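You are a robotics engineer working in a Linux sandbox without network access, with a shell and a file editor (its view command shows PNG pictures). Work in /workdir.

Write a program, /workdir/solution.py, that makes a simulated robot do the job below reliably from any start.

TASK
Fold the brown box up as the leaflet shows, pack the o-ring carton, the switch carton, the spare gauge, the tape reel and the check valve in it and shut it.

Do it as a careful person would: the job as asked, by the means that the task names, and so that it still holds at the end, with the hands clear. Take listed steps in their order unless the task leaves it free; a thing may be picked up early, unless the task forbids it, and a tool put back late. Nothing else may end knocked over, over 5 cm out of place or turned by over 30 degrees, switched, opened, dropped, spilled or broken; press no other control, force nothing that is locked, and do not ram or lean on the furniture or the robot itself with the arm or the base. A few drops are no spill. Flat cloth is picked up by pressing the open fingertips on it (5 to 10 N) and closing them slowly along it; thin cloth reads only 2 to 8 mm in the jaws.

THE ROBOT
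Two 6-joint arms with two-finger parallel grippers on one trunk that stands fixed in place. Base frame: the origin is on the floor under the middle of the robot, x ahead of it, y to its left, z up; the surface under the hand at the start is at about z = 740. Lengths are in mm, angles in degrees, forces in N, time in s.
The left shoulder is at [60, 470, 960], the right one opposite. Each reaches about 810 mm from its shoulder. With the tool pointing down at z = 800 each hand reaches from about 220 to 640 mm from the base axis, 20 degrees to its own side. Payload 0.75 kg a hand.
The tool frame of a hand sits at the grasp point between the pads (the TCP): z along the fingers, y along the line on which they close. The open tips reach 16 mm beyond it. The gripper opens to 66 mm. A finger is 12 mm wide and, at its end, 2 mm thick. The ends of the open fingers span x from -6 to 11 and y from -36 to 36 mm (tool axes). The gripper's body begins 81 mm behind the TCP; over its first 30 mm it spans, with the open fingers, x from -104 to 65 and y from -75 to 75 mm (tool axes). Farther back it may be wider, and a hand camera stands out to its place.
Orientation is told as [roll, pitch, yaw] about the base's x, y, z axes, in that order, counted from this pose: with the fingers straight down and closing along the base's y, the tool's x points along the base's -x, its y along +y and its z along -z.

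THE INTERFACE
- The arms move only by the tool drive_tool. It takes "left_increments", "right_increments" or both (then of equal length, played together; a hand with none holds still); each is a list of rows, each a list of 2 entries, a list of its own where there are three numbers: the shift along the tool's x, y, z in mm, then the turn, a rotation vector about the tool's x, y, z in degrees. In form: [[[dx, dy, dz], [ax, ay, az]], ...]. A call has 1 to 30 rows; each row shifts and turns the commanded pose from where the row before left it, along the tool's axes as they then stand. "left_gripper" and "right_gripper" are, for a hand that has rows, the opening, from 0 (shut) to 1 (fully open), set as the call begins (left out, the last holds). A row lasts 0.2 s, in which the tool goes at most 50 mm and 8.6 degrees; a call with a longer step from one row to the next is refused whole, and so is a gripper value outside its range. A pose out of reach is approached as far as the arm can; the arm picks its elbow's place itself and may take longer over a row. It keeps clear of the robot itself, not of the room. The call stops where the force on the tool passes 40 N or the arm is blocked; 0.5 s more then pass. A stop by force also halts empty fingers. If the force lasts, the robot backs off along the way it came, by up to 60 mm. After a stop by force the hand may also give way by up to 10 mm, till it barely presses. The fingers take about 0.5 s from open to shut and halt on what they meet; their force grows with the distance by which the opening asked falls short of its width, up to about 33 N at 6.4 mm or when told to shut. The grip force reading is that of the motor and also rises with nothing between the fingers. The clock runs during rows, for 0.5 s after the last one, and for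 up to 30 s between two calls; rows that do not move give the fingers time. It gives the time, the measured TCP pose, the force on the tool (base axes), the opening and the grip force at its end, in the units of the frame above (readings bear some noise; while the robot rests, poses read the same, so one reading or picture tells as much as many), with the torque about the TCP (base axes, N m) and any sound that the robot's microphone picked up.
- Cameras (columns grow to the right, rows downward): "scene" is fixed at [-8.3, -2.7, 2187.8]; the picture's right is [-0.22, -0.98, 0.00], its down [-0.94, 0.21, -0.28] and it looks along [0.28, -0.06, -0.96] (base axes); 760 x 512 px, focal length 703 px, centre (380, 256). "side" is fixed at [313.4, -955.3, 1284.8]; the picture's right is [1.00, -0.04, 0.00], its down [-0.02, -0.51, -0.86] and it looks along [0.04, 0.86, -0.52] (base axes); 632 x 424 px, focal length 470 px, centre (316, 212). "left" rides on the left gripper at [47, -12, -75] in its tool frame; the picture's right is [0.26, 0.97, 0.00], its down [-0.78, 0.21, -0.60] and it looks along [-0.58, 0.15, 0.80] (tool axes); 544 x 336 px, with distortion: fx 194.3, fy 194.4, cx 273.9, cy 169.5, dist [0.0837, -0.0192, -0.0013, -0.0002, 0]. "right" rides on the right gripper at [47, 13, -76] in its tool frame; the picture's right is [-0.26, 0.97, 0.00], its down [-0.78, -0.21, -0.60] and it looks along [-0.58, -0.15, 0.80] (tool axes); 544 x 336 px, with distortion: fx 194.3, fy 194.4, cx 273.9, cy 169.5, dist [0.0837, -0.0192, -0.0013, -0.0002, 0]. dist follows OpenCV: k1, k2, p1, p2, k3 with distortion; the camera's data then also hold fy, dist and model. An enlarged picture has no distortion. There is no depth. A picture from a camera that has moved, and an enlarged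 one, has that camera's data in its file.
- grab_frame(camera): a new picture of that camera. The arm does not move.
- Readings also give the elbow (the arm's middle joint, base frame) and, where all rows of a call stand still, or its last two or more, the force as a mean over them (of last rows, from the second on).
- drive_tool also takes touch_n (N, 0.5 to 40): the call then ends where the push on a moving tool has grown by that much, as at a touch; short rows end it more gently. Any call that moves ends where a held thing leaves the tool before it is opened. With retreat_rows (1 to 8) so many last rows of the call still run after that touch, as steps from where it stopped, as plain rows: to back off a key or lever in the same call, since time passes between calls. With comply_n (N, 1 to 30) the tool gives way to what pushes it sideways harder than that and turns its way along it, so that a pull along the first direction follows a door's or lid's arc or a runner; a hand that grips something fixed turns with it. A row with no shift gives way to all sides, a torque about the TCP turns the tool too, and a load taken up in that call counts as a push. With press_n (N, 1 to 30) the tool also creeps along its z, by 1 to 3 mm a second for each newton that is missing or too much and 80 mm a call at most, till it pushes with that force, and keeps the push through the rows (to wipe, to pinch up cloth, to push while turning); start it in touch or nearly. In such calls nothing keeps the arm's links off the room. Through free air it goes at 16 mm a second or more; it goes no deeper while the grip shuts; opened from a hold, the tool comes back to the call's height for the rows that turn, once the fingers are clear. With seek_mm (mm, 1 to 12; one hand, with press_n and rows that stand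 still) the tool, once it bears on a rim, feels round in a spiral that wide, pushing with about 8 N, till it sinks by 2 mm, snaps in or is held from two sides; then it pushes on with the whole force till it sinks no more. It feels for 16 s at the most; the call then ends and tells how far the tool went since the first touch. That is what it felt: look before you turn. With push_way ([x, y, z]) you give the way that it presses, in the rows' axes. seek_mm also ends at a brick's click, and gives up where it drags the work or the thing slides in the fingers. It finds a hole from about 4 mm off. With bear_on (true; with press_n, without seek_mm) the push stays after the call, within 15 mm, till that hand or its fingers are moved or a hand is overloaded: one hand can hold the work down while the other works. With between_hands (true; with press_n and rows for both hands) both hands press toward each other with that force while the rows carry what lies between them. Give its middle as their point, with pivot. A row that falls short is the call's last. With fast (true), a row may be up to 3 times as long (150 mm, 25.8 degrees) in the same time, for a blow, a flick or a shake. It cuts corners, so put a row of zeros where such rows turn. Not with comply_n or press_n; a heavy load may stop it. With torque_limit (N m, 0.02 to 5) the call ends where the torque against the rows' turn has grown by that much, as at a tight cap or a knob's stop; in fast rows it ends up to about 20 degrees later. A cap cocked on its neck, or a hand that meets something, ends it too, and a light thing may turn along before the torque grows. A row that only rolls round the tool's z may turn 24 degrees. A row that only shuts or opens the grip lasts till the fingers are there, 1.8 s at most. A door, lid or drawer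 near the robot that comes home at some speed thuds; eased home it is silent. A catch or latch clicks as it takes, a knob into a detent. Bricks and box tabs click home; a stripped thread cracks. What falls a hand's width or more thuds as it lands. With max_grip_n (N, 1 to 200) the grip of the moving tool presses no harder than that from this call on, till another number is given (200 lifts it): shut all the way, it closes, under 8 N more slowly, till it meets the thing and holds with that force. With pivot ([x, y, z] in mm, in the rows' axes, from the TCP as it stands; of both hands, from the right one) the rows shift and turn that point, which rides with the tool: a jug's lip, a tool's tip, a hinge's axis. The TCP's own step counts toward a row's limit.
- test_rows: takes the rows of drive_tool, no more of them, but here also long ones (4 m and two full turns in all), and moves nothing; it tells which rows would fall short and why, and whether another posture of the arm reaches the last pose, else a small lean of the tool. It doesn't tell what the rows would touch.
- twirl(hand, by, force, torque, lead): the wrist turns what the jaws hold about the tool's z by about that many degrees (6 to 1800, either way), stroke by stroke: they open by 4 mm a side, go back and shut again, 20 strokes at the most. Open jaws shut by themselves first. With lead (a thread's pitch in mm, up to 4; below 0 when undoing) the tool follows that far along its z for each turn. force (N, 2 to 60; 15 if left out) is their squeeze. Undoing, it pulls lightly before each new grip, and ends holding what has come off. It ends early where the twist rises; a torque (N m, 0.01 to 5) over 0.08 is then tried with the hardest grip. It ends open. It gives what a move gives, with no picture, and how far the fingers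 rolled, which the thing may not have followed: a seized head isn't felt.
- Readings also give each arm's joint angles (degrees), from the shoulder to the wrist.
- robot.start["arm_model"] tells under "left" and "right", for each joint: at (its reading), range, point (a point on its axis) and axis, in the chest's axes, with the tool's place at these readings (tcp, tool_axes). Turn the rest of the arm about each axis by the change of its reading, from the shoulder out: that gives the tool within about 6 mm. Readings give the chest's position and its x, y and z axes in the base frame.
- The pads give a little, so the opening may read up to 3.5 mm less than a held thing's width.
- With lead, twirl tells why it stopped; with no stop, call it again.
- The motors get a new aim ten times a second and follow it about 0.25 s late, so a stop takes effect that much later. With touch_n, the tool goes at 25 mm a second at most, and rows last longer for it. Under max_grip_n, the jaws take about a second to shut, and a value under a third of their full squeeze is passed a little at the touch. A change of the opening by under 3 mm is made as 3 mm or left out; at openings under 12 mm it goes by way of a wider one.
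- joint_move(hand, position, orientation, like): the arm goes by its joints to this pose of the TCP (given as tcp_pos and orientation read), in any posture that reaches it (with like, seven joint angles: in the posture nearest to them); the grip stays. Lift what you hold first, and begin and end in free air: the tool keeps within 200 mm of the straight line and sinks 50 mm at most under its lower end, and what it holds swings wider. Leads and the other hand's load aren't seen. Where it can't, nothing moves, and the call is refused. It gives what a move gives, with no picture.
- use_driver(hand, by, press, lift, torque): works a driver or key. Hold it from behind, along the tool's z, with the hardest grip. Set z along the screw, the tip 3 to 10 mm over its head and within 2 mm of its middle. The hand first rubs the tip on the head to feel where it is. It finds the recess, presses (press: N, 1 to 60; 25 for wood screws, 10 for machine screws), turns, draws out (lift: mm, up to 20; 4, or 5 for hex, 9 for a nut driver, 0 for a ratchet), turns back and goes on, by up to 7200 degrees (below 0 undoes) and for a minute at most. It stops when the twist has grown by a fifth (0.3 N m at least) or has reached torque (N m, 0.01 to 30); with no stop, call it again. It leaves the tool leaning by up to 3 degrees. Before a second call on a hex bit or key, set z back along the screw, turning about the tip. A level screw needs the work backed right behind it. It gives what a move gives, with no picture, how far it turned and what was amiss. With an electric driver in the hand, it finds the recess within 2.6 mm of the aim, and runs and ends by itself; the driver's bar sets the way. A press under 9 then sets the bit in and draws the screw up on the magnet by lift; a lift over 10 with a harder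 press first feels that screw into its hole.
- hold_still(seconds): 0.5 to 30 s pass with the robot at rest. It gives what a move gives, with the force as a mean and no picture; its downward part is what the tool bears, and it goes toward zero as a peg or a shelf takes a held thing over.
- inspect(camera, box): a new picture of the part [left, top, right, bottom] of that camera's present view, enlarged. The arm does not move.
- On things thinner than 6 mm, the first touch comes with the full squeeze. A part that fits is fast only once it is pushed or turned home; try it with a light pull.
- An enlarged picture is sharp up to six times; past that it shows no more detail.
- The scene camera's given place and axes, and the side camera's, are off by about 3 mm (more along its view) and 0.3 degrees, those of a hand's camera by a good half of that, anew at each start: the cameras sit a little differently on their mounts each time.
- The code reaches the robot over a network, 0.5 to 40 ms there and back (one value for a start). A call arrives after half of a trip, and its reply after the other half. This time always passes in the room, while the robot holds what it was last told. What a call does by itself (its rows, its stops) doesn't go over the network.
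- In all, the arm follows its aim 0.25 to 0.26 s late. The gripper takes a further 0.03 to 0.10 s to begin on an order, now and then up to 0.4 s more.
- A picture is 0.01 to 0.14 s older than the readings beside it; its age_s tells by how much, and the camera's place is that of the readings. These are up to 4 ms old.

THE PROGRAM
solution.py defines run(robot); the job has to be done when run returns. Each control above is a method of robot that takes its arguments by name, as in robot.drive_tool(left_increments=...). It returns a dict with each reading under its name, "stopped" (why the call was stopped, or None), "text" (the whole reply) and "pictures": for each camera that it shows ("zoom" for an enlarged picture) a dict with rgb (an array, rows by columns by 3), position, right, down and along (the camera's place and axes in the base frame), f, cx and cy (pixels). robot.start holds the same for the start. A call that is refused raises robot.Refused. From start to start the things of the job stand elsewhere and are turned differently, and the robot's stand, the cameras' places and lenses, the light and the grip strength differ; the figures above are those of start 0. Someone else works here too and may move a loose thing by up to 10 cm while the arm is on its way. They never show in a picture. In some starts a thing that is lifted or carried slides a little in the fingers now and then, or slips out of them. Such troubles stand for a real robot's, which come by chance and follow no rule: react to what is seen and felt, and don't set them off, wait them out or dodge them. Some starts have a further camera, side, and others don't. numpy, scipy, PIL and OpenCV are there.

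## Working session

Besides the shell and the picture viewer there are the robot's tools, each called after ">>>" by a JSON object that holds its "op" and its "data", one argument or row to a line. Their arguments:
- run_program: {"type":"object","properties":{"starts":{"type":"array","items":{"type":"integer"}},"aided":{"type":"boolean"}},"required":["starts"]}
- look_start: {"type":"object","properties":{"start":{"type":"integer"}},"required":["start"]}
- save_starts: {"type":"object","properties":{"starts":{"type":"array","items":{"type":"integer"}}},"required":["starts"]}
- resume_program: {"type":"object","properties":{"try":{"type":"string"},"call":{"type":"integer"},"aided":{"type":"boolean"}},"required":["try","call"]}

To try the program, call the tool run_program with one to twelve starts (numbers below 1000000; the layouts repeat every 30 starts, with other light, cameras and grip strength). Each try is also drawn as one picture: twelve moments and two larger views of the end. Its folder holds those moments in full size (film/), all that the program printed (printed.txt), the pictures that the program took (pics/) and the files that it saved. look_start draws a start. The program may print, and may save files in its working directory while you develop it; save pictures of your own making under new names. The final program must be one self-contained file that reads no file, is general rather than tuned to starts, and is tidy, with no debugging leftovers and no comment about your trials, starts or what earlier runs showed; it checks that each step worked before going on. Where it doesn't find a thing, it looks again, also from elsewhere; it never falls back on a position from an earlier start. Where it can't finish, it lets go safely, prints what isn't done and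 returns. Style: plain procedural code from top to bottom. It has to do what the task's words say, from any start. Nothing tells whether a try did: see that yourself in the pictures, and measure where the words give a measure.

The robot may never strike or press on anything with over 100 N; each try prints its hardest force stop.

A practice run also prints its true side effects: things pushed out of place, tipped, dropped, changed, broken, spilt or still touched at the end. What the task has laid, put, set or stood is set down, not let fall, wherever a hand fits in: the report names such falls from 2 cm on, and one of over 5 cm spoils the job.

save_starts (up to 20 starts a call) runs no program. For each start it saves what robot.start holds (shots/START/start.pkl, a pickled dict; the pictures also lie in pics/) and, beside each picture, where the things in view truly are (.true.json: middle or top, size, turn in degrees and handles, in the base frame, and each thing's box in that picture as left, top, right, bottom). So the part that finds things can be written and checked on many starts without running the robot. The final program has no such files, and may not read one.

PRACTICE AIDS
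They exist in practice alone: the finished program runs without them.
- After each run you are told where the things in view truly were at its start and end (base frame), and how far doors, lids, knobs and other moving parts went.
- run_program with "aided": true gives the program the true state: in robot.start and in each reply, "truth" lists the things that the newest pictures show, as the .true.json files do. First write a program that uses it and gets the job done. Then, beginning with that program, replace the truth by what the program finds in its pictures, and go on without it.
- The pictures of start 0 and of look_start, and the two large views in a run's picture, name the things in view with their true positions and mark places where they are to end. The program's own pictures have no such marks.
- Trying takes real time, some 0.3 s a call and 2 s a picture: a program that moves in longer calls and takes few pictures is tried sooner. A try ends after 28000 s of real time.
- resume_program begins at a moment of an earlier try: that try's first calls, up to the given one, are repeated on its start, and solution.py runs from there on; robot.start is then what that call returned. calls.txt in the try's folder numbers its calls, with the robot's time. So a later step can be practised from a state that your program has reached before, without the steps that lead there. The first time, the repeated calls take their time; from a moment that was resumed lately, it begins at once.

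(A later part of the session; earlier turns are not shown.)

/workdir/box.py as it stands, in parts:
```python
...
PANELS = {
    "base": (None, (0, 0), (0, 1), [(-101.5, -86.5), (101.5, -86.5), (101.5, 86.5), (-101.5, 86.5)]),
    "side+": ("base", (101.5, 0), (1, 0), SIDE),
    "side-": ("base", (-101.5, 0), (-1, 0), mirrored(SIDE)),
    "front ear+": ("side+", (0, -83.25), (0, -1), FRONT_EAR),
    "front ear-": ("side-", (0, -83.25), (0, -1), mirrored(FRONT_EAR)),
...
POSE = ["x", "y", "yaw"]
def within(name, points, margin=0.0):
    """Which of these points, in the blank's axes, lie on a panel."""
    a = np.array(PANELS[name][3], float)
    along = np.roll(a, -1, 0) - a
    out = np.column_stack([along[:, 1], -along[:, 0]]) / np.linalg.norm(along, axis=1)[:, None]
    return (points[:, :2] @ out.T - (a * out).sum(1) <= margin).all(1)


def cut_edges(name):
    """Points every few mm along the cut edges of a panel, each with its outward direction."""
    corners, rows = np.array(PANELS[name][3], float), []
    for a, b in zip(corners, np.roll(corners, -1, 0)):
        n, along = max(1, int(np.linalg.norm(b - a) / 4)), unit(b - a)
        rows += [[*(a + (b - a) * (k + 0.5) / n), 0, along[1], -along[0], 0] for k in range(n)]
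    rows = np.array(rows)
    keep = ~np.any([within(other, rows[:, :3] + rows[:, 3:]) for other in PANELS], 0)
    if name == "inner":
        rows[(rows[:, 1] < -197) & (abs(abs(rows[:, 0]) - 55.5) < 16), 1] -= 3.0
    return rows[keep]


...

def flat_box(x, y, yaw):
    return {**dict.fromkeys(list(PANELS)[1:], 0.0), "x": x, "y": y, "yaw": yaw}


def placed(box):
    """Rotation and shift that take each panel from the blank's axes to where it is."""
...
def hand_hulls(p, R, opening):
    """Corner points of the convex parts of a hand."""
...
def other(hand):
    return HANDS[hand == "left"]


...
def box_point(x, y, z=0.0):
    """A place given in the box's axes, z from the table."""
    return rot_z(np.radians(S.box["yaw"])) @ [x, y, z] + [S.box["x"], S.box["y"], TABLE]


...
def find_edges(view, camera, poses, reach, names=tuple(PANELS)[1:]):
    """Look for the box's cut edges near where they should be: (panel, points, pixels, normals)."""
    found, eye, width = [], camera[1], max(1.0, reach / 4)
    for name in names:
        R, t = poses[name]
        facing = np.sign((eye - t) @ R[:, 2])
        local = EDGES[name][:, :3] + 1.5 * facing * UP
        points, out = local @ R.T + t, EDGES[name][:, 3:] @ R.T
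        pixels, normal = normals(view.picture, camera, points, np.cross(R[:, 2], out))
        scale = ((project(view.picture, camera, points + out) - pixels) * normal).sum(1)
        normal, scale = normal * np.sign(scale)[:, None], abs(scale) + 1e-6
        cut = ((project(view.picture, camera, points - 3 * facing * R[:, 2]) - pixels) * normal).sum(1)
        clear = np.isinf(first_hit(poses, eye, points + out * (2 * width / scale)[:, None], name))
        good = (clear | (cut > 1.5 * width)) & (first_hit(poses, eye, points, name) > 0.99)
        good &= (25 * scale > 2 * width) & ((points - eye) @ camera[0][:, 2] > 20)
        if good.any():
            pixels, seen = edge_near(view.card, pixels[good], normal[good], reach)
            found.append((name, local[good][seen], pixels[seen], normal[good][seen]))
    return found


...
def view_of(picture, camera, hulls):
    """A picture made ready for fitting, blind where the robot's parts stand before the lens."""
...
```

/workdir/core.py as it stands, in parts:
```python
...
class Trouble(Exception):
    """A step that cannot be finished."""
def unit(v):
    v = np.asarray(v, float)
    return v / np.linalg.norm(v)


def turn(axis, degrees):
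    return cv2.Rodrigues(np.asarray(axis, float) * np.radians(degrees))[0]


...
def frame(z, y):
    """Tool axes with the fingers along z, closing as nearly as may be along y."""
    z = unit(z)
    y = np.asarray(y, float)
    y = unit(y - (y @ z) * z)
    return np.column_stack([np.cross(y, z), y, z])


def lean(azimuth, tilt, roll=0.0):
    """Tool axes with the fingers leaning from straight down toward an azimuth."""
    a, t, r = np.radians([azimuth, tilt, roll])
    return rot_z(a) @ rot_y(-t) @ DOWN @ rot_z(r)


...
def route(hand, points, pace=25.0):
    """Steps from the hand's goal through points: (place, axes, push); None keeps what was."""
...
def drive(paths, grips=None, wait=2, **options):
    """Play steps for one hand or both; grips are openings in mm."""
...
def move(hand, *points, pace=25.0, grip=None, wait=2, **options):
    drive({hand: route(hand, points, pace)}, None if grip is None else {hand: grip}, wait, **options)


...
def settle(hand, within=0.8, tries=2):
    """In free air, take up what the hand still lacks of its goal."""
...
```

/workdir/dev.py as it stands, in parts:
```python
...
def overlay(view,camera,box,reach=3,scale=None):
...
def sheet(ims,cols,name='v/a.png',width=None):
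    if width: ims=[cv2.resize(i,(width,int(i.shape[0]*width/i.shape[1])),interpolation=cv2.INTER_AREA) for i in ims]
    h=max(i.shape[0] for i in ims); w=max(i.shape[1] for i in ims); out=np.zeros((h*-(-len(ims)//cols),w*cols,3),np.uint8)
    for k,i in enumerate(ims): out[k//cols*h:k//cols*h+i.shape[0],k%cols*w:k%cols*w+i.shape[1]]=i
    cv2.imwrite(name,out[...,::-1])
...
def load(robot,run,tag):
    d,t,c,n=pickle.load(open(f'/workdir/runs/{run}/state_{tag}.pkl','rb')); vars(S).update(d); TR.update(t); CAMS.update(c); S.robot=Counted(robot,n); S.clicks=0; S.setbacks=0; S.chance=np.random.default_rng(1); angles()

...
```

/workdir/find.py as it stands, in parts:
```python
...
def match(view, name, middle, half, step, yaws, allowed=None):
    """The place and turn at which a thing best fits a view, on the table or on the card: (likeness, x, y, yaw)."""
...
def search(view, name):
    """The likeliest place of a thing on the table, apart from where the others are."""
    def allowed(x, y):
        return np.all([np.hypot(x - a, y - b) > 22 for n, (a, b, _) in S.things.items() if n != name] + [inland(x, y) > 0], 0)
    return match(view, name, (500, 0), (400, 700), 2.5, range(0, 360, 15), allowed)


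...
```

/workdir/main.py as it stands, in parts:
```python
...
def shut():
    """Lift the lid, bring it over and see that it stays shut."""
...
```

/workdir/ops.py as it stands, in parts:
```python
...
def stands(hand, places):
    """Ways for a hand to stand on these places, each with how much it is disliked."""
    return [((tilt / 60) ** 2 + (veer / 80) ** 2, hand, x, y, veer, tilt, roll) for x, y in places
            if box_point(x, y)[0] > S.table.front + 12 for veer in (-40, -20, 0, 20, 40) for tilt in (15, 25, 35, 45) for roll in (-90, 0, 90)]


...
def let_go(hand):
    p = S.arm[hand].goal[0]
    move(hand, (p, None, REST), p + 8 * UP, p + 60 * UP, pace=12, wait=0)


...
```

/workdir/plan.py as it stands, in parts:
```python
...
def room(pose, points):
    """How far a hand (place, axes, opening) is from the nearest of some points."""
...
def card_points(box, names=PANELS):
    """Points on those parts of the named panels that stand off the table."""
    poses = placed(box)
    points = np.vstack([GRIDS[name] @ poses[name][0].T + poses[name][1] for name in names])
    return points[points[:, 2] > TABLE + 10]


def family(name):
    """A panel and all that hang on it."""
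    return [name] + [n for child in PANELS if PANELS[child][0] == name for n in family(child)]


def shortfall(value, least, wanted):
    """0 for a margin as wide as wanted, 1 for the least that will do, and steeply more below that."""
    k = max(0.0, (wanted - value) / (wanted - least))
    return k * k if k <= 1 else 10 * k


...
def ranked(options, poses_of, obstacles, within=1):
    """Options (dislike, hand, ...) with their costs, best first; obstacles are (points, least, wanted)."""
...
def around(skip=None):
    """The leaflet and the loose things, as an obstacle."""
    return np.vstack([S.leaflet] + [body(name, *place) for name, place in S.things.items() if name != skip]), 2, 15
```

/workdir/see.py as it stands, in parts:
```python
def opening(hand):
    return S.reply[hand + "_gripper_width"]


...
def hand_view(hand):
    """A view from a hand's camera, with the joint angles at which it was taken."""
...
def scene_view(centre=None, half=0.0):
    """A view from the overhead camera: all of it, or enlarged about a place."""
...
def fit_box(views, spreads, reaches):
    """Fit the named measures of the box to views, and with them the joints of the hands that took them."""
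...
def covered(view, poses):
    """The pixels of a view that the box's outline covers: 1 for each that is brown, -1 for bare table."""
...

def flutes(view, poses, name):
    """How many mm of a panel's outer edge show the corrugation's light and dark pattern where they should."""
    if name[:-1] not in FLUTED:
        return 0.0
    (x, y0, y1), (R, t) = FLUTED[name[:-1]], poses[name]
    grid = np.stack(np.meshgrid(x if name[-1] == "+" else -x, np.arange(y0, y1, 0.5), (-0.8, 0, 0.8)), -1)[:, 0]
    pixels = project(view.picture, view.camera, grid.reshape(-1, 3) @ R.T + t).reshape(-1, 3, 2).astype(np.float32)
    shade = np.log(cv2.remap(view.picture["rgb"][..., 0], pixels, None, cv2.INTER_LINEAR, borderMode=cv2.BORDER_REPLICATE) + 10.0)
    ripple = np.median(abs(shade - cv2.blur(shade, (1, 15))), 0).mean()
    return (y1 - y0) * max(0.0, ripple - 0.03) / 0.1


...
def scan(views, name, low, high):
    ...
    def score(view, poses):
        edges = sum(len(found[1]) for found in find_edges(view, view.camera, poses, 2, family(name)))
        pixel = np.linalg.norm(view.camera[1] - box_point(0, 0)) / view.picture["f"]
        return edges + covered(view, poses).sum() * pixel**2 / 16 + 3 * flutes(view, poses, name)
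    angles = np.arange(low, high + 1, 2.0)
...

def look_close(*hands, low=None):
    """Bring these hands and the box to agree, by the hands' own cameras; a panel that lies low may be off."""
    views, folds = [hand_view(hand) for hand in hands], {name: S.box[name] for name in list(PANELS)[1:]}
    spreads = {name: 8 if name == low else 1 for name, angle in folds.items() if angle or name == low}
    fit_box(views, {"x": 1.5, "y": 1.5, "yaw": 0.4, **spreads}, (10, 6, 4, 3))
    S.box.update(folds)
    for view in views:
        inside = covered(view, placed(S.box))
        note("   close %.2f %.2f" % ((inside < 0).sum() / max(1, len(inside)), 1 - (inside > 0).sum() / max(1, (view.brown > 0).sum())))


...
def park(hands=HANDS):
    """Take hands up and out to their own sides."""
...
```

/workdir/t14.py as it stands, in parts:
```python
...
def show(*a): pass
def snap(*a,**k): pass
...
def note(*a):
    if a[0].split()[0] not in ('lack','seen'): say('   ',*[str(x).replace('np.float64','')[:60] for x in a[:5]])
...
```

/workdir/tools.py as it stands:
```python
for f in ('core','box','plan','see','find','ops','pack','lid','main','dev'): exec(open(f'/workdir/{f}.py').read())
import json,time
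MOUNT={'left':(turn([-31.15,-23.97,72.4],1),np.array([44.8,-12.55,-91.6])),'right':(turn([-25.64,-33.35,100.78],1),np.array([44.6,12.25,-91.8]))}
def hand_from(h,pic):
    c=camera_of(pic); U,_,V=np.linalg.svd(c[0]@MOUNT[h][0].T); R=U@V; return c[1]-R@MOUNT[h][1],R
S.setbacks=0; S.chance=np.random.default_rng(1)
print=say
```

```bash
cd /workdir; python3 - <<'E'
s=open('box.py').read()
a=s.index('def cut_edges(name):'); b=s.index('def flat_box')
s=s[:a]+'''def edges_of(name):
    """Points every few mm along a panel's cut edges, and along the creases of the tray's walls.

    Each row holds a point, the direction outward, and whether the edge is a cut one.
    """
    corners, rows = np.array(PANELS[name][3], float), []
    for a, b in zip(corners, np.roll(corners, -1, 0)):
        n, along = max(1, int(np.linalg.norm(b - a) / 4)), unit(b - a)
        rows += [[*(a + (b - a) * (k + 0.5) / n), 0, along[1], -along[0], 0, 0] for k in range(n)]
    rows = np.array(rows)
    cut = rows[:, 6] = ~np.any([within(other, rows[:, :3] + rows[:, 3:6]) for other in PANELS], 0)
    rows[~cut, :3] += CREASE_OUT * rows[~cut, 3:6]
    if name == "inner":
        rows[(rows[:, 1] < -197) & (abs(abs(rows[:, 0]) - 55.5) < 16), 1] -= 3.0
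    return rows[cut | (name in TRAY) & (name != "inner")]


CREASE_OUT = 1.0
TRAY = ("side+", "side-", "front", "rim")
EDGES = {name: edges_of(name) for name in PANELS}


'''+s[b:]
s=s.replace('cut | (name in TRAY) & (name != "inner")','cut | (name in TRAY)')
s=s.replace("EDGES[name][:, 3:] @ R.T","EDGES[name][:, 3:6] @ R.T")
s=s.replace("good = (clear | (cut > 1.5 * width))","good = (clear | (cut * EDGES[name][:, 6] > 1.5 * width))")
open('box.py','w').write(s)
E
cat > t20.py <<'E'
exec(open('/workdir/tools.py').read())
import glob,re,sys,os
def pictures(run):
    calls=[int(l.split()[0]) for l in open(f'runs/{run}/calls.txt') if l.split()[-1] in('inspect','grab_frame')]
    pics=[p for p in sorted(glob.glob(f'runs/{run}/pics/*.png'),key=lambda p:int(os.path.basename(p).split('_')[0])) if not os.path.basename(p).startswith('000')]
    return calls,pics
def load_look(run,k):
    box,ta,cams,n=pickle.load(open(f'runs/{run}/look{k:02d}.pkl','rb')); calls,pics=pictures(run); assert len(calls)==len(pics),(len(calls),len(pics))
    cand=[p for c,p in zip(calls,pics) if c<=n][-len(cams):]; views=[]
    for p,(h,c) in zip(cand,cams):
        pic={k:np.array(v) if isinstance(v,list) else v for k,v in json.load(open(p[:-3]+'json')).items()}; pic['rgb']=cv2.imread(p)[...,::-1].copy()
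        hulls=[]
        if h:
            q,R=c[1]-0,None; U,_,V=np.linalg.svd(c[0]@MOUNT[h][0].T); R=U@V; hulls=hand_hulls(c[1]-R@MOUNT[h][1],R,0)[:2]+hand_hulls(c[1]-R@MOUNT[h][1],R,66)[:2]
        v=view_of(pic,c,hulls); v.hand=None; v.who=h; views.append(v)
    line=[l for l in open(f'runs/{run}/log.txt') if l.startswith('look%02d '%k)][0]
    err=np.array([float(x) for x in re.search(r'err \[(.*?)\]',line)[1].split()])
    true={**flat_box(*(np.array([box[n] for n in POSE])-err)),**ta}
    return box,true,views,err
def seen(*a): pass
if __name__=='__main__':
    run=sys.argv[1]; ks=[int(l[4:].split()[0]) for l in open(f'runs/{run}/log.txt') if re.match(r'look\d+ (s|l|r) ',l)]
    E0=dict(EDGES)
    for k in ks[8:-4:3]:
        box,true,views,err=load_look(run,k); out=[]
        for mode in (0,1):
            EDGES.update({n:e if mode else e[e[:,6]>0] for n,e in E0.items()})
            S.box=dict(box); ag=fit_box(views,{'x':10,'y':10,'yaw':4},(6,4,3)); out.append((np.array([S.box[n]-box[n] for n in POSE]),sum(ag.values())))
        print(k,views[0].who,'err',err,out,'front %.0f'%box['front'])
E
python3 t20.py 063_start6; python3 t20.py 063_start10
```

```text
10 None err [ 2.8 -3.  -0.4] [(array([-0., -0., -0.]), 372), (array([-0., -0., -0.]), 372)] front 0
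15 None err [ 1.6 -2.5 -0.9] [(array([ 0., -0.,  0.]), 274), (array([ 0., -0.,  0.]), 282)] front 0
19 left err [ 1.8 -3.  -0.8] [(array([0. , 0.4, 0. ]), 98), (array([0. , 0.4, 0. ]), 98)] front 0
23 None err [ 1.4 -3.  -0.8] [(array([ 0., -0.,  0.]), 235), (array([ 0., -0.,  0.]), 233)] front 0
28 None err [ 1.4 -3.5 -0.6] [(array([-0., -0.,  0.]), 297), (array([ 0., -0.,  0.]), 305)] front 0
32 left err [ 0.8 -3.7 -0.7] [(array([-0.1, -0.1, -0.1]), 52), (array([-0., -0., -0.]), 52)] front 0
36 None err [ 1.4 -3.  -0.7] [(array([-0., -0., -0.]), 289), (array([ 0., -0.,  0.]), 304)] front 0
41 left err [ 1.7 -3.5 -0.8] [(array([0.1, 0. , 0. ]), 49), (array([0.1, 0. , 0. ]), 49)] front 0
44 None err [ 2.1 -2.5 -1.1] [(array([ 0.1,  0.1, -0. ]), 192), (array([ 0.2,  0.1, -0. ]), 197)] front 90
48 None err [ 3.5 -3.6 -0.7] [(array([-0.1,  0. ,  0. ]), 212), (array([ 0.1, -0.5, -0. ]), 254)] front 90
51 None err [ 3.8 -3.5 -1.2] [(array([ 0., -0., -0.]), 198), (array([ 0. , -0.4, -0. ]), 241)] front 90
54 right err [ 3.6 -3.2 -1. ] [(array([-0.6, -0.2,  0.1]), 32), (array([-0.6, -0.2,  0.1]), 32)] front 90
57 right err [ 3.6 -3.5 -1.2] [(array([-0.5, -0.2,  0.1]), 35), (array([-0.5, -0.2,  0.1]), 35)] front 90
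61 None err [ 4.2 -3.  -0.5] [(array([-0.1, -0. ,  0. ]), 137), (array([-0.1, -0.6,  0. ]), 177)] front 90
65 None err [ 2.7 -4.4 -0.9] [(array([-0.,  0., -0.]), 140), (array([0. , 0.1, 0. ]), 156)] front 90
68 right err [ 2.3 -3.3 -1.1] [(array([-0.6, -0. ,  0. ]), 29), (array([-0., -0.,  0.]), 28)] front 90
72 None err [ 2.7 -0.5 -1. ] [(array([ 0.,  0., -0.]), 114), (array([ 0.1, -2.3, -0. ]), 119)] front 90
75 None err [ 2.7 -0.5 -1. ] [(array([ 0.,  0., -0.]), 117), (array([ 0. , -2.3, -0. ]), 124)] front 90
79 None err [ 2.6 -1.2 -1.3] [(array([0., 0., 0.]), 107), (array([ 0.1, -2.3,  0.1]), 118)] front 90
10 None err [ 1.9 -3.9 -0.2] [(array([-0.,  0.,  0.]), 365), (array([-0.,  0.,  0.]), 365)] front 0
13 None err [ 2.5 -3.7 -0.5] [(array([-0.2,  0. ,  0. ]), 344), (array([-0.2,  0. ,  0. ]), 344)] front 0
16 None err [ 1.9 -4.1 -0.1] [(array([-0.,  0., -0.]), 362), (array([-0.,  0., -0.]), 362)] front 0
20 right err [ 1.7 -3.8 -0.7] [(array([-0.,  0.,  0.]), 39), (array([-0.,  0.,  0.]), 39)] front 0
24 left err [ 1.3 -4.3 -0.3] [(array([-0. , -0.2,  0. ]), 104), (array([-0. , -0.2,  0. ]), 104)] front 0
28 None err [ 1.2 -3.2 -0.3] [(array([-0.,  0.,  0.]), 295), (array([-0.,  0., -0.]), 300)] front 0
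33 right err [ 0.9 -4.1 -0.3] [(array([-0.1, -0.1,  0. ]), 46), (array([-0.1, -0.1,  0. ]), 46)] front 0
37 left err [ 1.2 -3.7 -0.6] [(array([ 0.3, -0.1,  0.2]), 26), (array([ 0.1, -0. ,  0.1]), 25)] front 0
41 None err [ 1.1 -3.6 -0.6] [(array([-0.,  0.,  0.]), 301), (array([0., 0., 0.]), 313)] front 0
46 right err [ 0.8 -3.4 -0.7] [(array([-0.,  0.,  0.]), 106), (array([-0.,  0.,  0.]), 106)] front 0
50 None err [ 1.3 -4.4 -0.1] [(array([-0., -0., -0.]), 300), (array([0., 0., 0.]), 313)] front 0
54 None err [ 2.3 -4.5 -0.2] [(array([-0.1,  0.1,  0. ]), 210), (array([-0.3,  0.1,  0.1]), 250)] front 90
57 right err [ 2.1 -3.5 -1.2] [(array([-0.,  0.,  0.]), 68), (array([-0.,  0.,  0.]), 68)] front 90
60 right err [ 2.2 -4.5 -0.3] [(array([-0.3, -0.1,  0.1]), 40), (array([-0.3, -0.1,  0.1]), 40)] front 90
63 None err [ 2.8 -4.  -0.3] [(array([-0.1,  0. ,  0. ]), 201), (array([-0.4,  0. ,  0.1]), 245)] front 90
66 right err [ 2.6 -4.7 -0.2] [(array([-0.4, -0.1,  0.1]), 40), (array([-0.4, -0.1,  0.1]), 40)] front 90
69 None err [ 2.8 -4.7 -1.1] [(array([-0.1,  0. ,  0. ]), 194), (array([-0.5,  0.4,  0.1]), 268)] front 90
72 None err [ 3.  -4.  -0.7] [(array([ 0.,  0., -0.]), 194), (array([-0.4,  0. ,  0.1]), 239)] front 90
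75 right err [ 3.  -3.9 -0.4] [(array([-0.5, -0.2,  0.1]), 34), (array([-0.4, -0.1,  0.1]), 72)] front 90
79 None err [ 2.9 -4.6 -1. ] [(array([-0.3,  0. , -0. ]), 113), (array([-0.8,  0.9, -0. ]), 200)] front 90
83 None err [ 2.9 -4.8 -1. ] [(array([-0.2,  0.1,  0.1]), 126), (array([-0.2,  0.8,  0.1]), 168)] front 90
86 right err [ 2.7 -4.3 -1. ] [(array([ 0.2, -0. , -0. ]), 43), (array([ 0.2, -0. , -0. ]), 43)] front 90
90 None err [ 2.8 -4.2 -1. ] [(array([-0., -0.,  0.]), 129), (array([-0.1, -0.3,  0. ]), 182)] front 90
93 None err [ 3.  -4.1 -1. ] [(array([-0.2, -0. ,  0. ]), 130), (array([-0.3, -0.3,  0.1]), 186)] front 90
98 left err [  2.2 -10.2  -0.9] [(array([ 0., -0., -0.]), 42), (array([ 0., -0., -0.]), 42)] front 90
102 left err [   7.  -134.4    4.9] [(array([-0.3, -1.1, -0.4]), 8), (array([-0.3, -1.1, -0.4]), 8)] front 90
106 left err [   6.8 -129.2    5. ] [(array([-0.9, -0.1, -0.8]), 8), (array([-0.9, -0.1, -0.8]), 8)] front 90
110 left err [   4.8 -113.1    3.2] [(array([-1.1,  0.2, -1.3]), 16), (array([-1. , -0.4, -1.1]), 14)] front 90
```

```bash
cd /workdir; cat > lid.py <<'E'


# How the lid comes over: the angles of the back wall and of the lid's crease, and how far from that it is pushed.
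SWING = np.array([(0, 0, 125), (42, 24, 120), (70, 29, 115), (90, 38, 110), (90, 58, 110), (90, 79, 110), (90, 92, 110)], float)


def lid_state(k, flap=None):
    back, lid = (np.interp(k, range(len(SWING)), [first, *column[1:]])
                 for first, column in zip((min(S.box["back"], 20), min(S.box["lid"], 10)), SWING.T))
    return {**S.box, "back": back, "lid": lid, "flap": S.box["flap"] if flap is None else flap}


def front_hand():
    return HANDS[int(np.cos(np.radians(S.box["yaw"])) > 0)]


def clash(poses, boxes, skip):
    """How near a hand comes to the card, other than the panels it is to touch, as both move."""
    names = [name for name in PANELS if name not in skip]
    return shortfall(min(room(pose, card_points(box, names)) for pose, box in zip(poses, boxes)), 0, 10)


def poke_pose(name, box, spot, way, veer, tilt, roll):
    """Shut fingertips on a spot of a panel's outer face, leaning toward the box's back (1) or front (-1)."""
    R, t = placed(box)[name]
    axes = lean(S.box["yaw"] + 90 * way + veer, tilt, roll)
    tip = R @ [*spot, -1.5] + t + axes @ (np.tanh(4 * R[:, 2] @ axes) * [-5.5, -2, 0])
    while name == "lid" and room((tip, axes, 0), np.linspace((-30, 302.5, 0), (30, 302.5, 0), 13) @ R.T + t) < 1:
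        tip -= R[:, 2]
    return tip + max(0.0, TABLE + 18 - tip[2]) * UP, axes, 0


def rim_pose(*way):
    return poke_pose("rim", S.box, (0, -144), 1, *way)


def watch_pose(*way):
    p, R, _ = rim_pose(*way)
    return p - 70 * R[:, 2], R, 66


def push_pose(k, veer, tilt, roll):
    spot = (0, 139.6 + np.interp(k, range(len(SWING)), SWING[:, 2]))
    return poke_pose("lid", lid_state(k), spot, -1, veer, tilt - np.interp(k, (4, 6), (0, 10)), roll)


def tuck_pose(k, flap, *way):
    return poke_pose("flap", lid_state(k, flap), (0, 302.5 + np.interp(k, (4.75, 5), (30, 16))), 1, *way)


def plan_lid():
    """How one hand holds the rim and tucks the flap in, and how the other pushes the lid over."""
    pushes, tucks = (0, 1, 2, 3, 4, 6), ((4, None), (4, 125), (5, 106))

    def push_poses(hand, *way):
        return [push_pose(k, *way) for k in pushes]

    def tuck_poses(hand, *way):
        return [tuck_pose(*state, *way) for state in tucks] + [rim_pose(*way), watch_pose(*way)]
    leans = [(veer, tilt, roll) for veer in (-30, -15, 0, 15, 30) for tilt in (50, 57) for roll in (0, 180)]
    push = ranked([((way[0] / 40) ** 2 + clash(push_poses(0, *way), map(lid_state, pushes), ["lid", "flap"]), other(front_hand()), *way)
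                   for way in leans], push_poses, [around()])[0]
    tuck = ranked([((way[0] / 30) ** 2 + clash(tuck_poses(0, *way), [lid_state(*state) for state in tucks], ["flap", *family("front")]), front_hand(), *way)
                   for way in leans], tuck_poses, [around()])[0]
    return push[0] + tuck[0], push[1], tuck[1]


def flap_pose(shift, slant, lag, flip, k):
    """Fingers astride the flap as the lid is lifted; they lag behind its turn by so many degrees."""
    R, t = placed(lid_state(k, S.box["flap"] - lag * k))["flap"]
    return R @ [shift, 329, 0] + t, frame(turn(R[:, 2], slant) @ -R[:, 1], flip * R[:, 2]), 10


def lift_lid():
    """Take the lid by its flap and lift it, so that it stays off the table."""
    def poses(hand, *way):
        p, R, _ = flap_pose(*way, 0)
        return [(p - 40 * R[:, 2], R, 34)] + [flap_pose(*way, k) for k in (0, 0.5, 1)]
    options = [((slant / 40) ** 2 + (shift / 50) ** 2 + (lag / 25) ** 2, other(front_hand()), shift, slant, lag, flip)
               for shift in (-30, 0, 30) for slant in (-30, -15, 0, 15, 30) for lag in (0, 7, 14, 21, 28) for flip in (1, -1)]
    cost, (hand, *way) = ranked(options, poses, [around()])[0]
    note("lift", round(cost, 2), hand, way)
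    afford(cost)
    go({hand: poses(hand, *way)[0]})
    look_close(hand)
    move(hand, flap_pose(*way, 0)[:2], pace=8)
    move(hand, grip=0, wait=7, max_grip_n=10)
    snap("grip", 250, hand)
    if not 0.9 < opening(hand) < 6:
        raise Trouble("the flap is not between the fingers")
    move(hand, *[flap_pose(*way, k)[:2] for k in np.linspace(0, 1, 20)], pace=10)
    snap("up", 250, hand)
    move(hand, *[flap_pose(*way, k)[:2] for k in np.linspace(1, 0.4, 10)], pace=10)
    move(hand, grip=30, wait=3)
    p, R, _ = S.arm[hand].goal
    move(hand, p - 50 * R[:, 2], pace=12, wait=0)
    S.box.update(back=10.0, lid=0.0, flap=S.box["flap"] - 6)


def shut_lid():
    """With the box held by its rim, push the lid over; then guide its flap in behind the front wall and press it shut."""
    cost, (back, *push_way), (front, *tuck_way) = plan_lid()
    note("lid", round(cost, 2), push_way, tuck_way)
    afford(cost)
    rear = unit(box_point(0, 1) - box_point(0, 0))

    def push(k, force):
        return (*push_pose(k, *push_way)[:2], force * placed(lid_state(k))["lid"][0][:, 2])

    def tuck(k, flap, gap=0.0):
        (p, R, _), inward = tuck_pose(k, flap, *tuck_way), placed(lid_state(k, flap))["flap"][0][:, 2]
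        return p - gap * inward, R, max(0.0, flap - S.box["flap"]) / 22 * inward
    p, R, _ = rim_pose(*tuck_way)
    go({front: (p - 40 * R[:, 2], R, 0)})
    look_close(front)
    p = rim_pose(*tuck_way)[0]
    move(front, p + 8 * UP, pace=10)
    settle(front)
    move(front, p, (p, R, -12 * UP), pace=4)
    show(front, "rim")
    if S.box["back"] + S.box["lid"] < 25:
        lift_lid()
    p, R, _ = push(0, 0)
    p -= min(8.0, p[2] - TABLE - 18) * UP
    go({back: (p + 90 * rear + 90 * UP, R, 0)})
    move(back, p + 90 * rear, p, pace=10)
    snap("under", 250, back)
    for k in (1, 2, 3, 4):
        move(back, *[push(j, min(1.3, 0.5 * j)) for j in np.linspace(k - 1, k, 10)], pace=7)
        snap("push", 220, back)
    move(back, push(4.2, 1.3), push(4, 0.8), pace=4)
    p = S.arm[front].goal[0]
    move(front, (p, None, REST), p + 6 * UP, p + 10 * UP - 45 * rear, tuck(4, S.box["flap"], 12)[0] - 25 * rear,
         tuck(4, S.box["flap"], 12), pace=8)
    settle(front)
    snap("near", 150, front)
    flaps = np.linspace(S.box["flap"], 125, 14)
    drive({front: route(front, [tuck(4, flap) for flap in flaps], 4), back: route(back, [push(4, f) for f in np.linspace(0.8, 1.8, 14)])})
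    snap("tucked", 150, front)
    show(back)
    steps = np.linspace(4, 5, 16)
    drive({front: route(front, [tuck(k, np.interp(k, (4, 4.75, 5), (125, 120, 106))) for k in steps], 8),
           back: route(back, [push(k, 2) for k in steps], 8)})
    snap("in", 150, front)
    p, R, _ = S.arm[front].goal
    move(front, (p - 50 * R[:, 2], R, REST), pace=8, wait=0)
    snap("left", 150, back)
    move(back, *[push(k, 2) for k in np.linspace(5, 6, 8)], push(6, 6), pace=4)
    snap("pressed", 150, back)
    let_go(back)
    snap("end", 150, back)


def look_at_lid():
    """See from the front and from above where the box lies and how its lid stands."""
    hand, *way = plan_lid()[2]
    go({hand: watch_pose(*way)})
    views = [hand_view(hand)]
    park()
    views.append(scene_view(box_point(0, 60, 50), 290))

    def best(changes):
        S.box = max(({**S.box, **change} for change in changes),
                    key=lambda box: sum(outlined(view, placed(box)) for view in views) + 0.3 * (box["back"] + box["lid"]))
    for _ in range(2):
        best({"back": back, "lid": lid} for back in np.arange(0.0, 91, 6) for lid in np.arange(0.0, min(91, back + 31), 6))
        best({"x": S.box["x"] + dx, "y": S.box["y"] + dy} for dx in range(-15, 16, 3) for dy in range(-15, 16, 3))
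    folds = {name: S.box[name] for name in ("back", "lid")}
    fit_box(views, {"x": 4, "y": 4, "yaw": 2, "back": 4, "lid": 4}, (8, 6, 4, 3))
    S.box.update(folds)
E
python3 - <<'E'
s=open('see.py').read()
s=s.replace('''def flutes(view, poses, name):''','''def outlined(view, poses):
    """How much more card than table the box's outline covers, in squares of 4 mm."""
    pixel = np.linalg.norm(view.camera[1] - box_point(0, 0)) / view.picture["f"]
    return covered(view, poses).sum() * pixel**2 / 16


def in_place(view):
    """Whether a view shows card, not bare table, where the box should be."""
    inside = covered(view, placed(S.box))
    note("   close %.2f %.2f" % ((inside < 0).sum() / max(1, len(inside)), 1 - (inside > 0).sum() / max(1, (view.brown > 0).sum())))
    return (inside < 0).sum() < 0.12 * len(inside)


def flutes(view, poses, name):''')
s=s.replace('''        pixel = np.linalg.norm(view.camera[1] - box_point(0, 0)) / view.picture["f"]
        return edges + covered(view, poses).sum() * pixel**2 / 16 + 3 * flutes(view, poses, name)''','''        return edges + outlined(view, poses) + 3 * flutes(view, poses, name)''')
a=s.index('def look_close('); b=s.index('def seen(')
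s=s[:a]+'''def look_close(hand, low=None):
    """Bring a hand and the box to agree, by the hand's own camera; a panel that lies low may be off."""
    view, folds = hand_view(hand), {name: S.box[name] for name in list(PANELS)[1:]}
    if not in_place(view):
        raise Trouble("the box is not where it was seen")
    spreads = {name: 8 if name == low else 1 for name, angle in folds.items() if angle or name == low}
    fit_box([view], {"x": 1.5, "y": 1.5, "yaw": 0.4, **spreads}, (10, 6, 4, 3))
    S.box.update(folds)


'''+s[b:]
open('see.py','w').write(s)
E
python3 - <<'E'
import sys
sys.argv=['x']
exec(open('/workdir/t20.py').read().split("if __name__")[0])
for run,k in (('063_start0',108),('063_start10',99),('063_start14',89),('063_start6',83),('063_start15',93),('063_start0',104),('063_start10',95),('063_start6',79)):
    box,true,views,err=load_look(run,k)
    prev=load_look(run,k-1)[0]; S.box={**prev,'flap':prev['flap']}; t0=time.time()
    def best(changes):
        S.box = max(({**S.box, **change} for change in changes), key=lambda box: sum(outlined(view, placed(box)) for view in views) + 0.3 * (box["back"] + box["lid"]))
    for _ in range(2):
        best({"back": back, "lid": lid} for back in np.arange(0.0, 91, 6) for lid in np.arange(0.0, min(91, back + 31), 6))
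        best({"x": S.box["x"] + dx, "y": S.box["y"] + dy} for dx in range(-15, 16, 3) for dy in range(-15, 16, 3))
    a=dict(S.box); fit_box(views, {"x": 4, "y": 4, "yaw": 2, "back": 4, "lid": 4}, (8, 6, 4, 3))
    print(run,k,'cal',load_look(run,k-(6 if k in(108,) else 8))[3],'scan',np.array([a[n]-true[n] for n in POSE]),a['back'],a['lid'],'fit',np.array([S.box[n]-true[n] for n in POSE]),'true',true['back'],true['lid'],'%.1fs'%(time.time()-t0))
E
```

```text
063_start0 108 cal [14.1  2.5  0.1] scan [12.4  3.2 -0. ] 42.0 60.0 fit [12.2  0.9  0.1] true 77.4 56.3 0.7s
063_start10 99 cal [ 2.9 -4.1 -1. ] scan [  0.2 -17.2  -1.8] 66.0 18.0 fit [  1.9 -17.7  -1.1] true 76.5 41.5 0.7s
063_start14 89 cal [ 0.5  2.1 -0.5] scan [ 0.2 -2.4 -1.6] 60.0 24.0 fit [0.5 1.  0.3] true 76.8 45.6 0.7s
063_start6 83 cal [ 2.7 -0.5 -1. ] scan [ 1.8 -5.1 -0.2] 90.0 84.0 fit [ 4.5 -8.7 -0.4] true 87.8 94.6 0.7s
063_start15 93 cal [5.4 3.6 0.6] scan [1.2 0.6 0.3] 84.0 90.0 fit [4.1 0.9 0.2] true 87.8 94.6 0.7s
063_start0 104 cal [13.4  1.9  0.2] scan [12.   1.5  0.3] 12.0 0.0 fit [12.9 -0.3  1.1] true 0.0 -0.9 0.7s
063_start10 95 cal [ 2.5 -3.4 -1. ] scan [ 1.  -4.4 -1. ] 18.0 0.0 fit [ 2.2 -4.  -1.2] true 0.0 -1.0 0.7s
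063_start6 79 cal [ 2.7 -0.5 -1. ] scan [-0.1 -2.1 -1.1] 12.0 12.0 fit [ 2.7 -3.4 -1.3] true 0.0 -0.7 0.7s
```

```bash
cd /workdir; python3 - <<'E'
s=open('lid.py').read()
a=s.index('    def best(changes):')
s=s[:a]+'''    fit_lid(views)


def fit_lid(views):
    """Set the box's place and the angles of its back wall and lid to those whose outline fits these views best."""
    def score(box):
        return sum(outlined(view, placed(box)) for view in views) + 0.3 * (box["back"] + box["lid"])
    folds = [{"back": back, "lid": lid} for back in np.arange(0.0, 91, 6) for lid in np.arange(0.0, min(91, back + 31), 6)]
    for slides, sidesteps in ((range(-24, 25, 6), range(-15, 16, 3)), ((-3, 0, 3), range(-3, 4))):
        S.box = max(({**S.box, **fold, **dict(zip("xy", box_point(0, y)))} for y in slides for fold in folds), key=score)
        S.box = max(({**S.box, **dict(zip("xy", box_point(x, 0))), "yaw": S.box["yaw"] + spin} for x in sidesteps for spin in range(-4, 5, 2)), key=score)
    fold = {name: S.box[name] for name in ("back", "lid")}
    fit_box(views, {"x": 3, "y": 3, "yaw": 2, "back": 4, "lid": 4, "flap": 8}, (6, 4, 3))
    S.box.update(fold)
'''
open('lid.py','w').write(s)
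E
python3 - <<'E'
import sys
sys.argv=['x']
exec(open('/workdir/t20.py').read().split("if __name__")[0])
ims=[]
for run,k in (('063_start0',108),('063_start10',99),('063_start14',89),('063_start6',83),('063_start15',93),('063_start0',104),('063_start10',95),('063_start6',79)):
    box,true,views,err=load_look(run,k)
    prev=load_look(run,k-1)[0]; S.box={**prev,'flap':prev['flap']}; t0=time.time()
    fit_lid(views); ims.append(overlay(views[0],views[0].camera,S.box))
    print(run,k,'cal',load_look(run,k-(6 if k in(108,) else 8))[3],S.box['back'],S.box['lid'],'flap %.0f(%.0f)'%(S.box['flap'],true['flap']),'fit',np.array([S.box[n]-true[n] for n in POSE]),'true',true['back'],true['lid'],'%.1fs'%(time.time()-t0))
sheet(ims[:4],2,width=600)
E
```

```text
063_start0 108 cal [14.1  2.5  0.1] 48.0 54.0 flap 49(50) fit [12.1  0.9  0.1] true 77.4 56.3 2.4s
063_start10 99 cal [ 2.9 -4.1 -1. ] 60.0 18.0 flap 66(49) fit [ 2.5 -4.5 -0.9] true 76.5 41.5 2.4s
063_start14 89 cal [ 0.5  2.1 -0.5] 42.0 42.0 flap 54(60) fit [0.5 1.  0.3] true 76.8 45.6 2.4s
063_start6 83 cal [ 2.7 -0.5 -1. ] 84.0 90.0 flap 61(85) fit [ 2.6 -4.7 -0.3] true 87.8 94.6 2.4s
063_start15 93 cal [5.4 3.6 0.6] 84.0 90.0 flap 60(85) fit [4.1 0.9 0.2] true 87.8 94.6 2.4s
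063_start0 104 cal [13.4  1.9  0.2] 12.0 0.0 flap 49(52) fit [12.6  0.7  0.3] true 0.0 -0.9 2.4s
063_start10 95 cal [ 2.5 -3.4 -1. ] 18.0 0.0 flap 55(56) fit [ 2.3 -3.9 -1. ] true 0.0 -1.0 2.4s
063_start6 79 cal [ 2.7 -0.5 -1. ] 12.0 12.0 flap 59(60) fit [ 2.7 -3.4 -1.2] true 0.0 -0.7 2.3s
```

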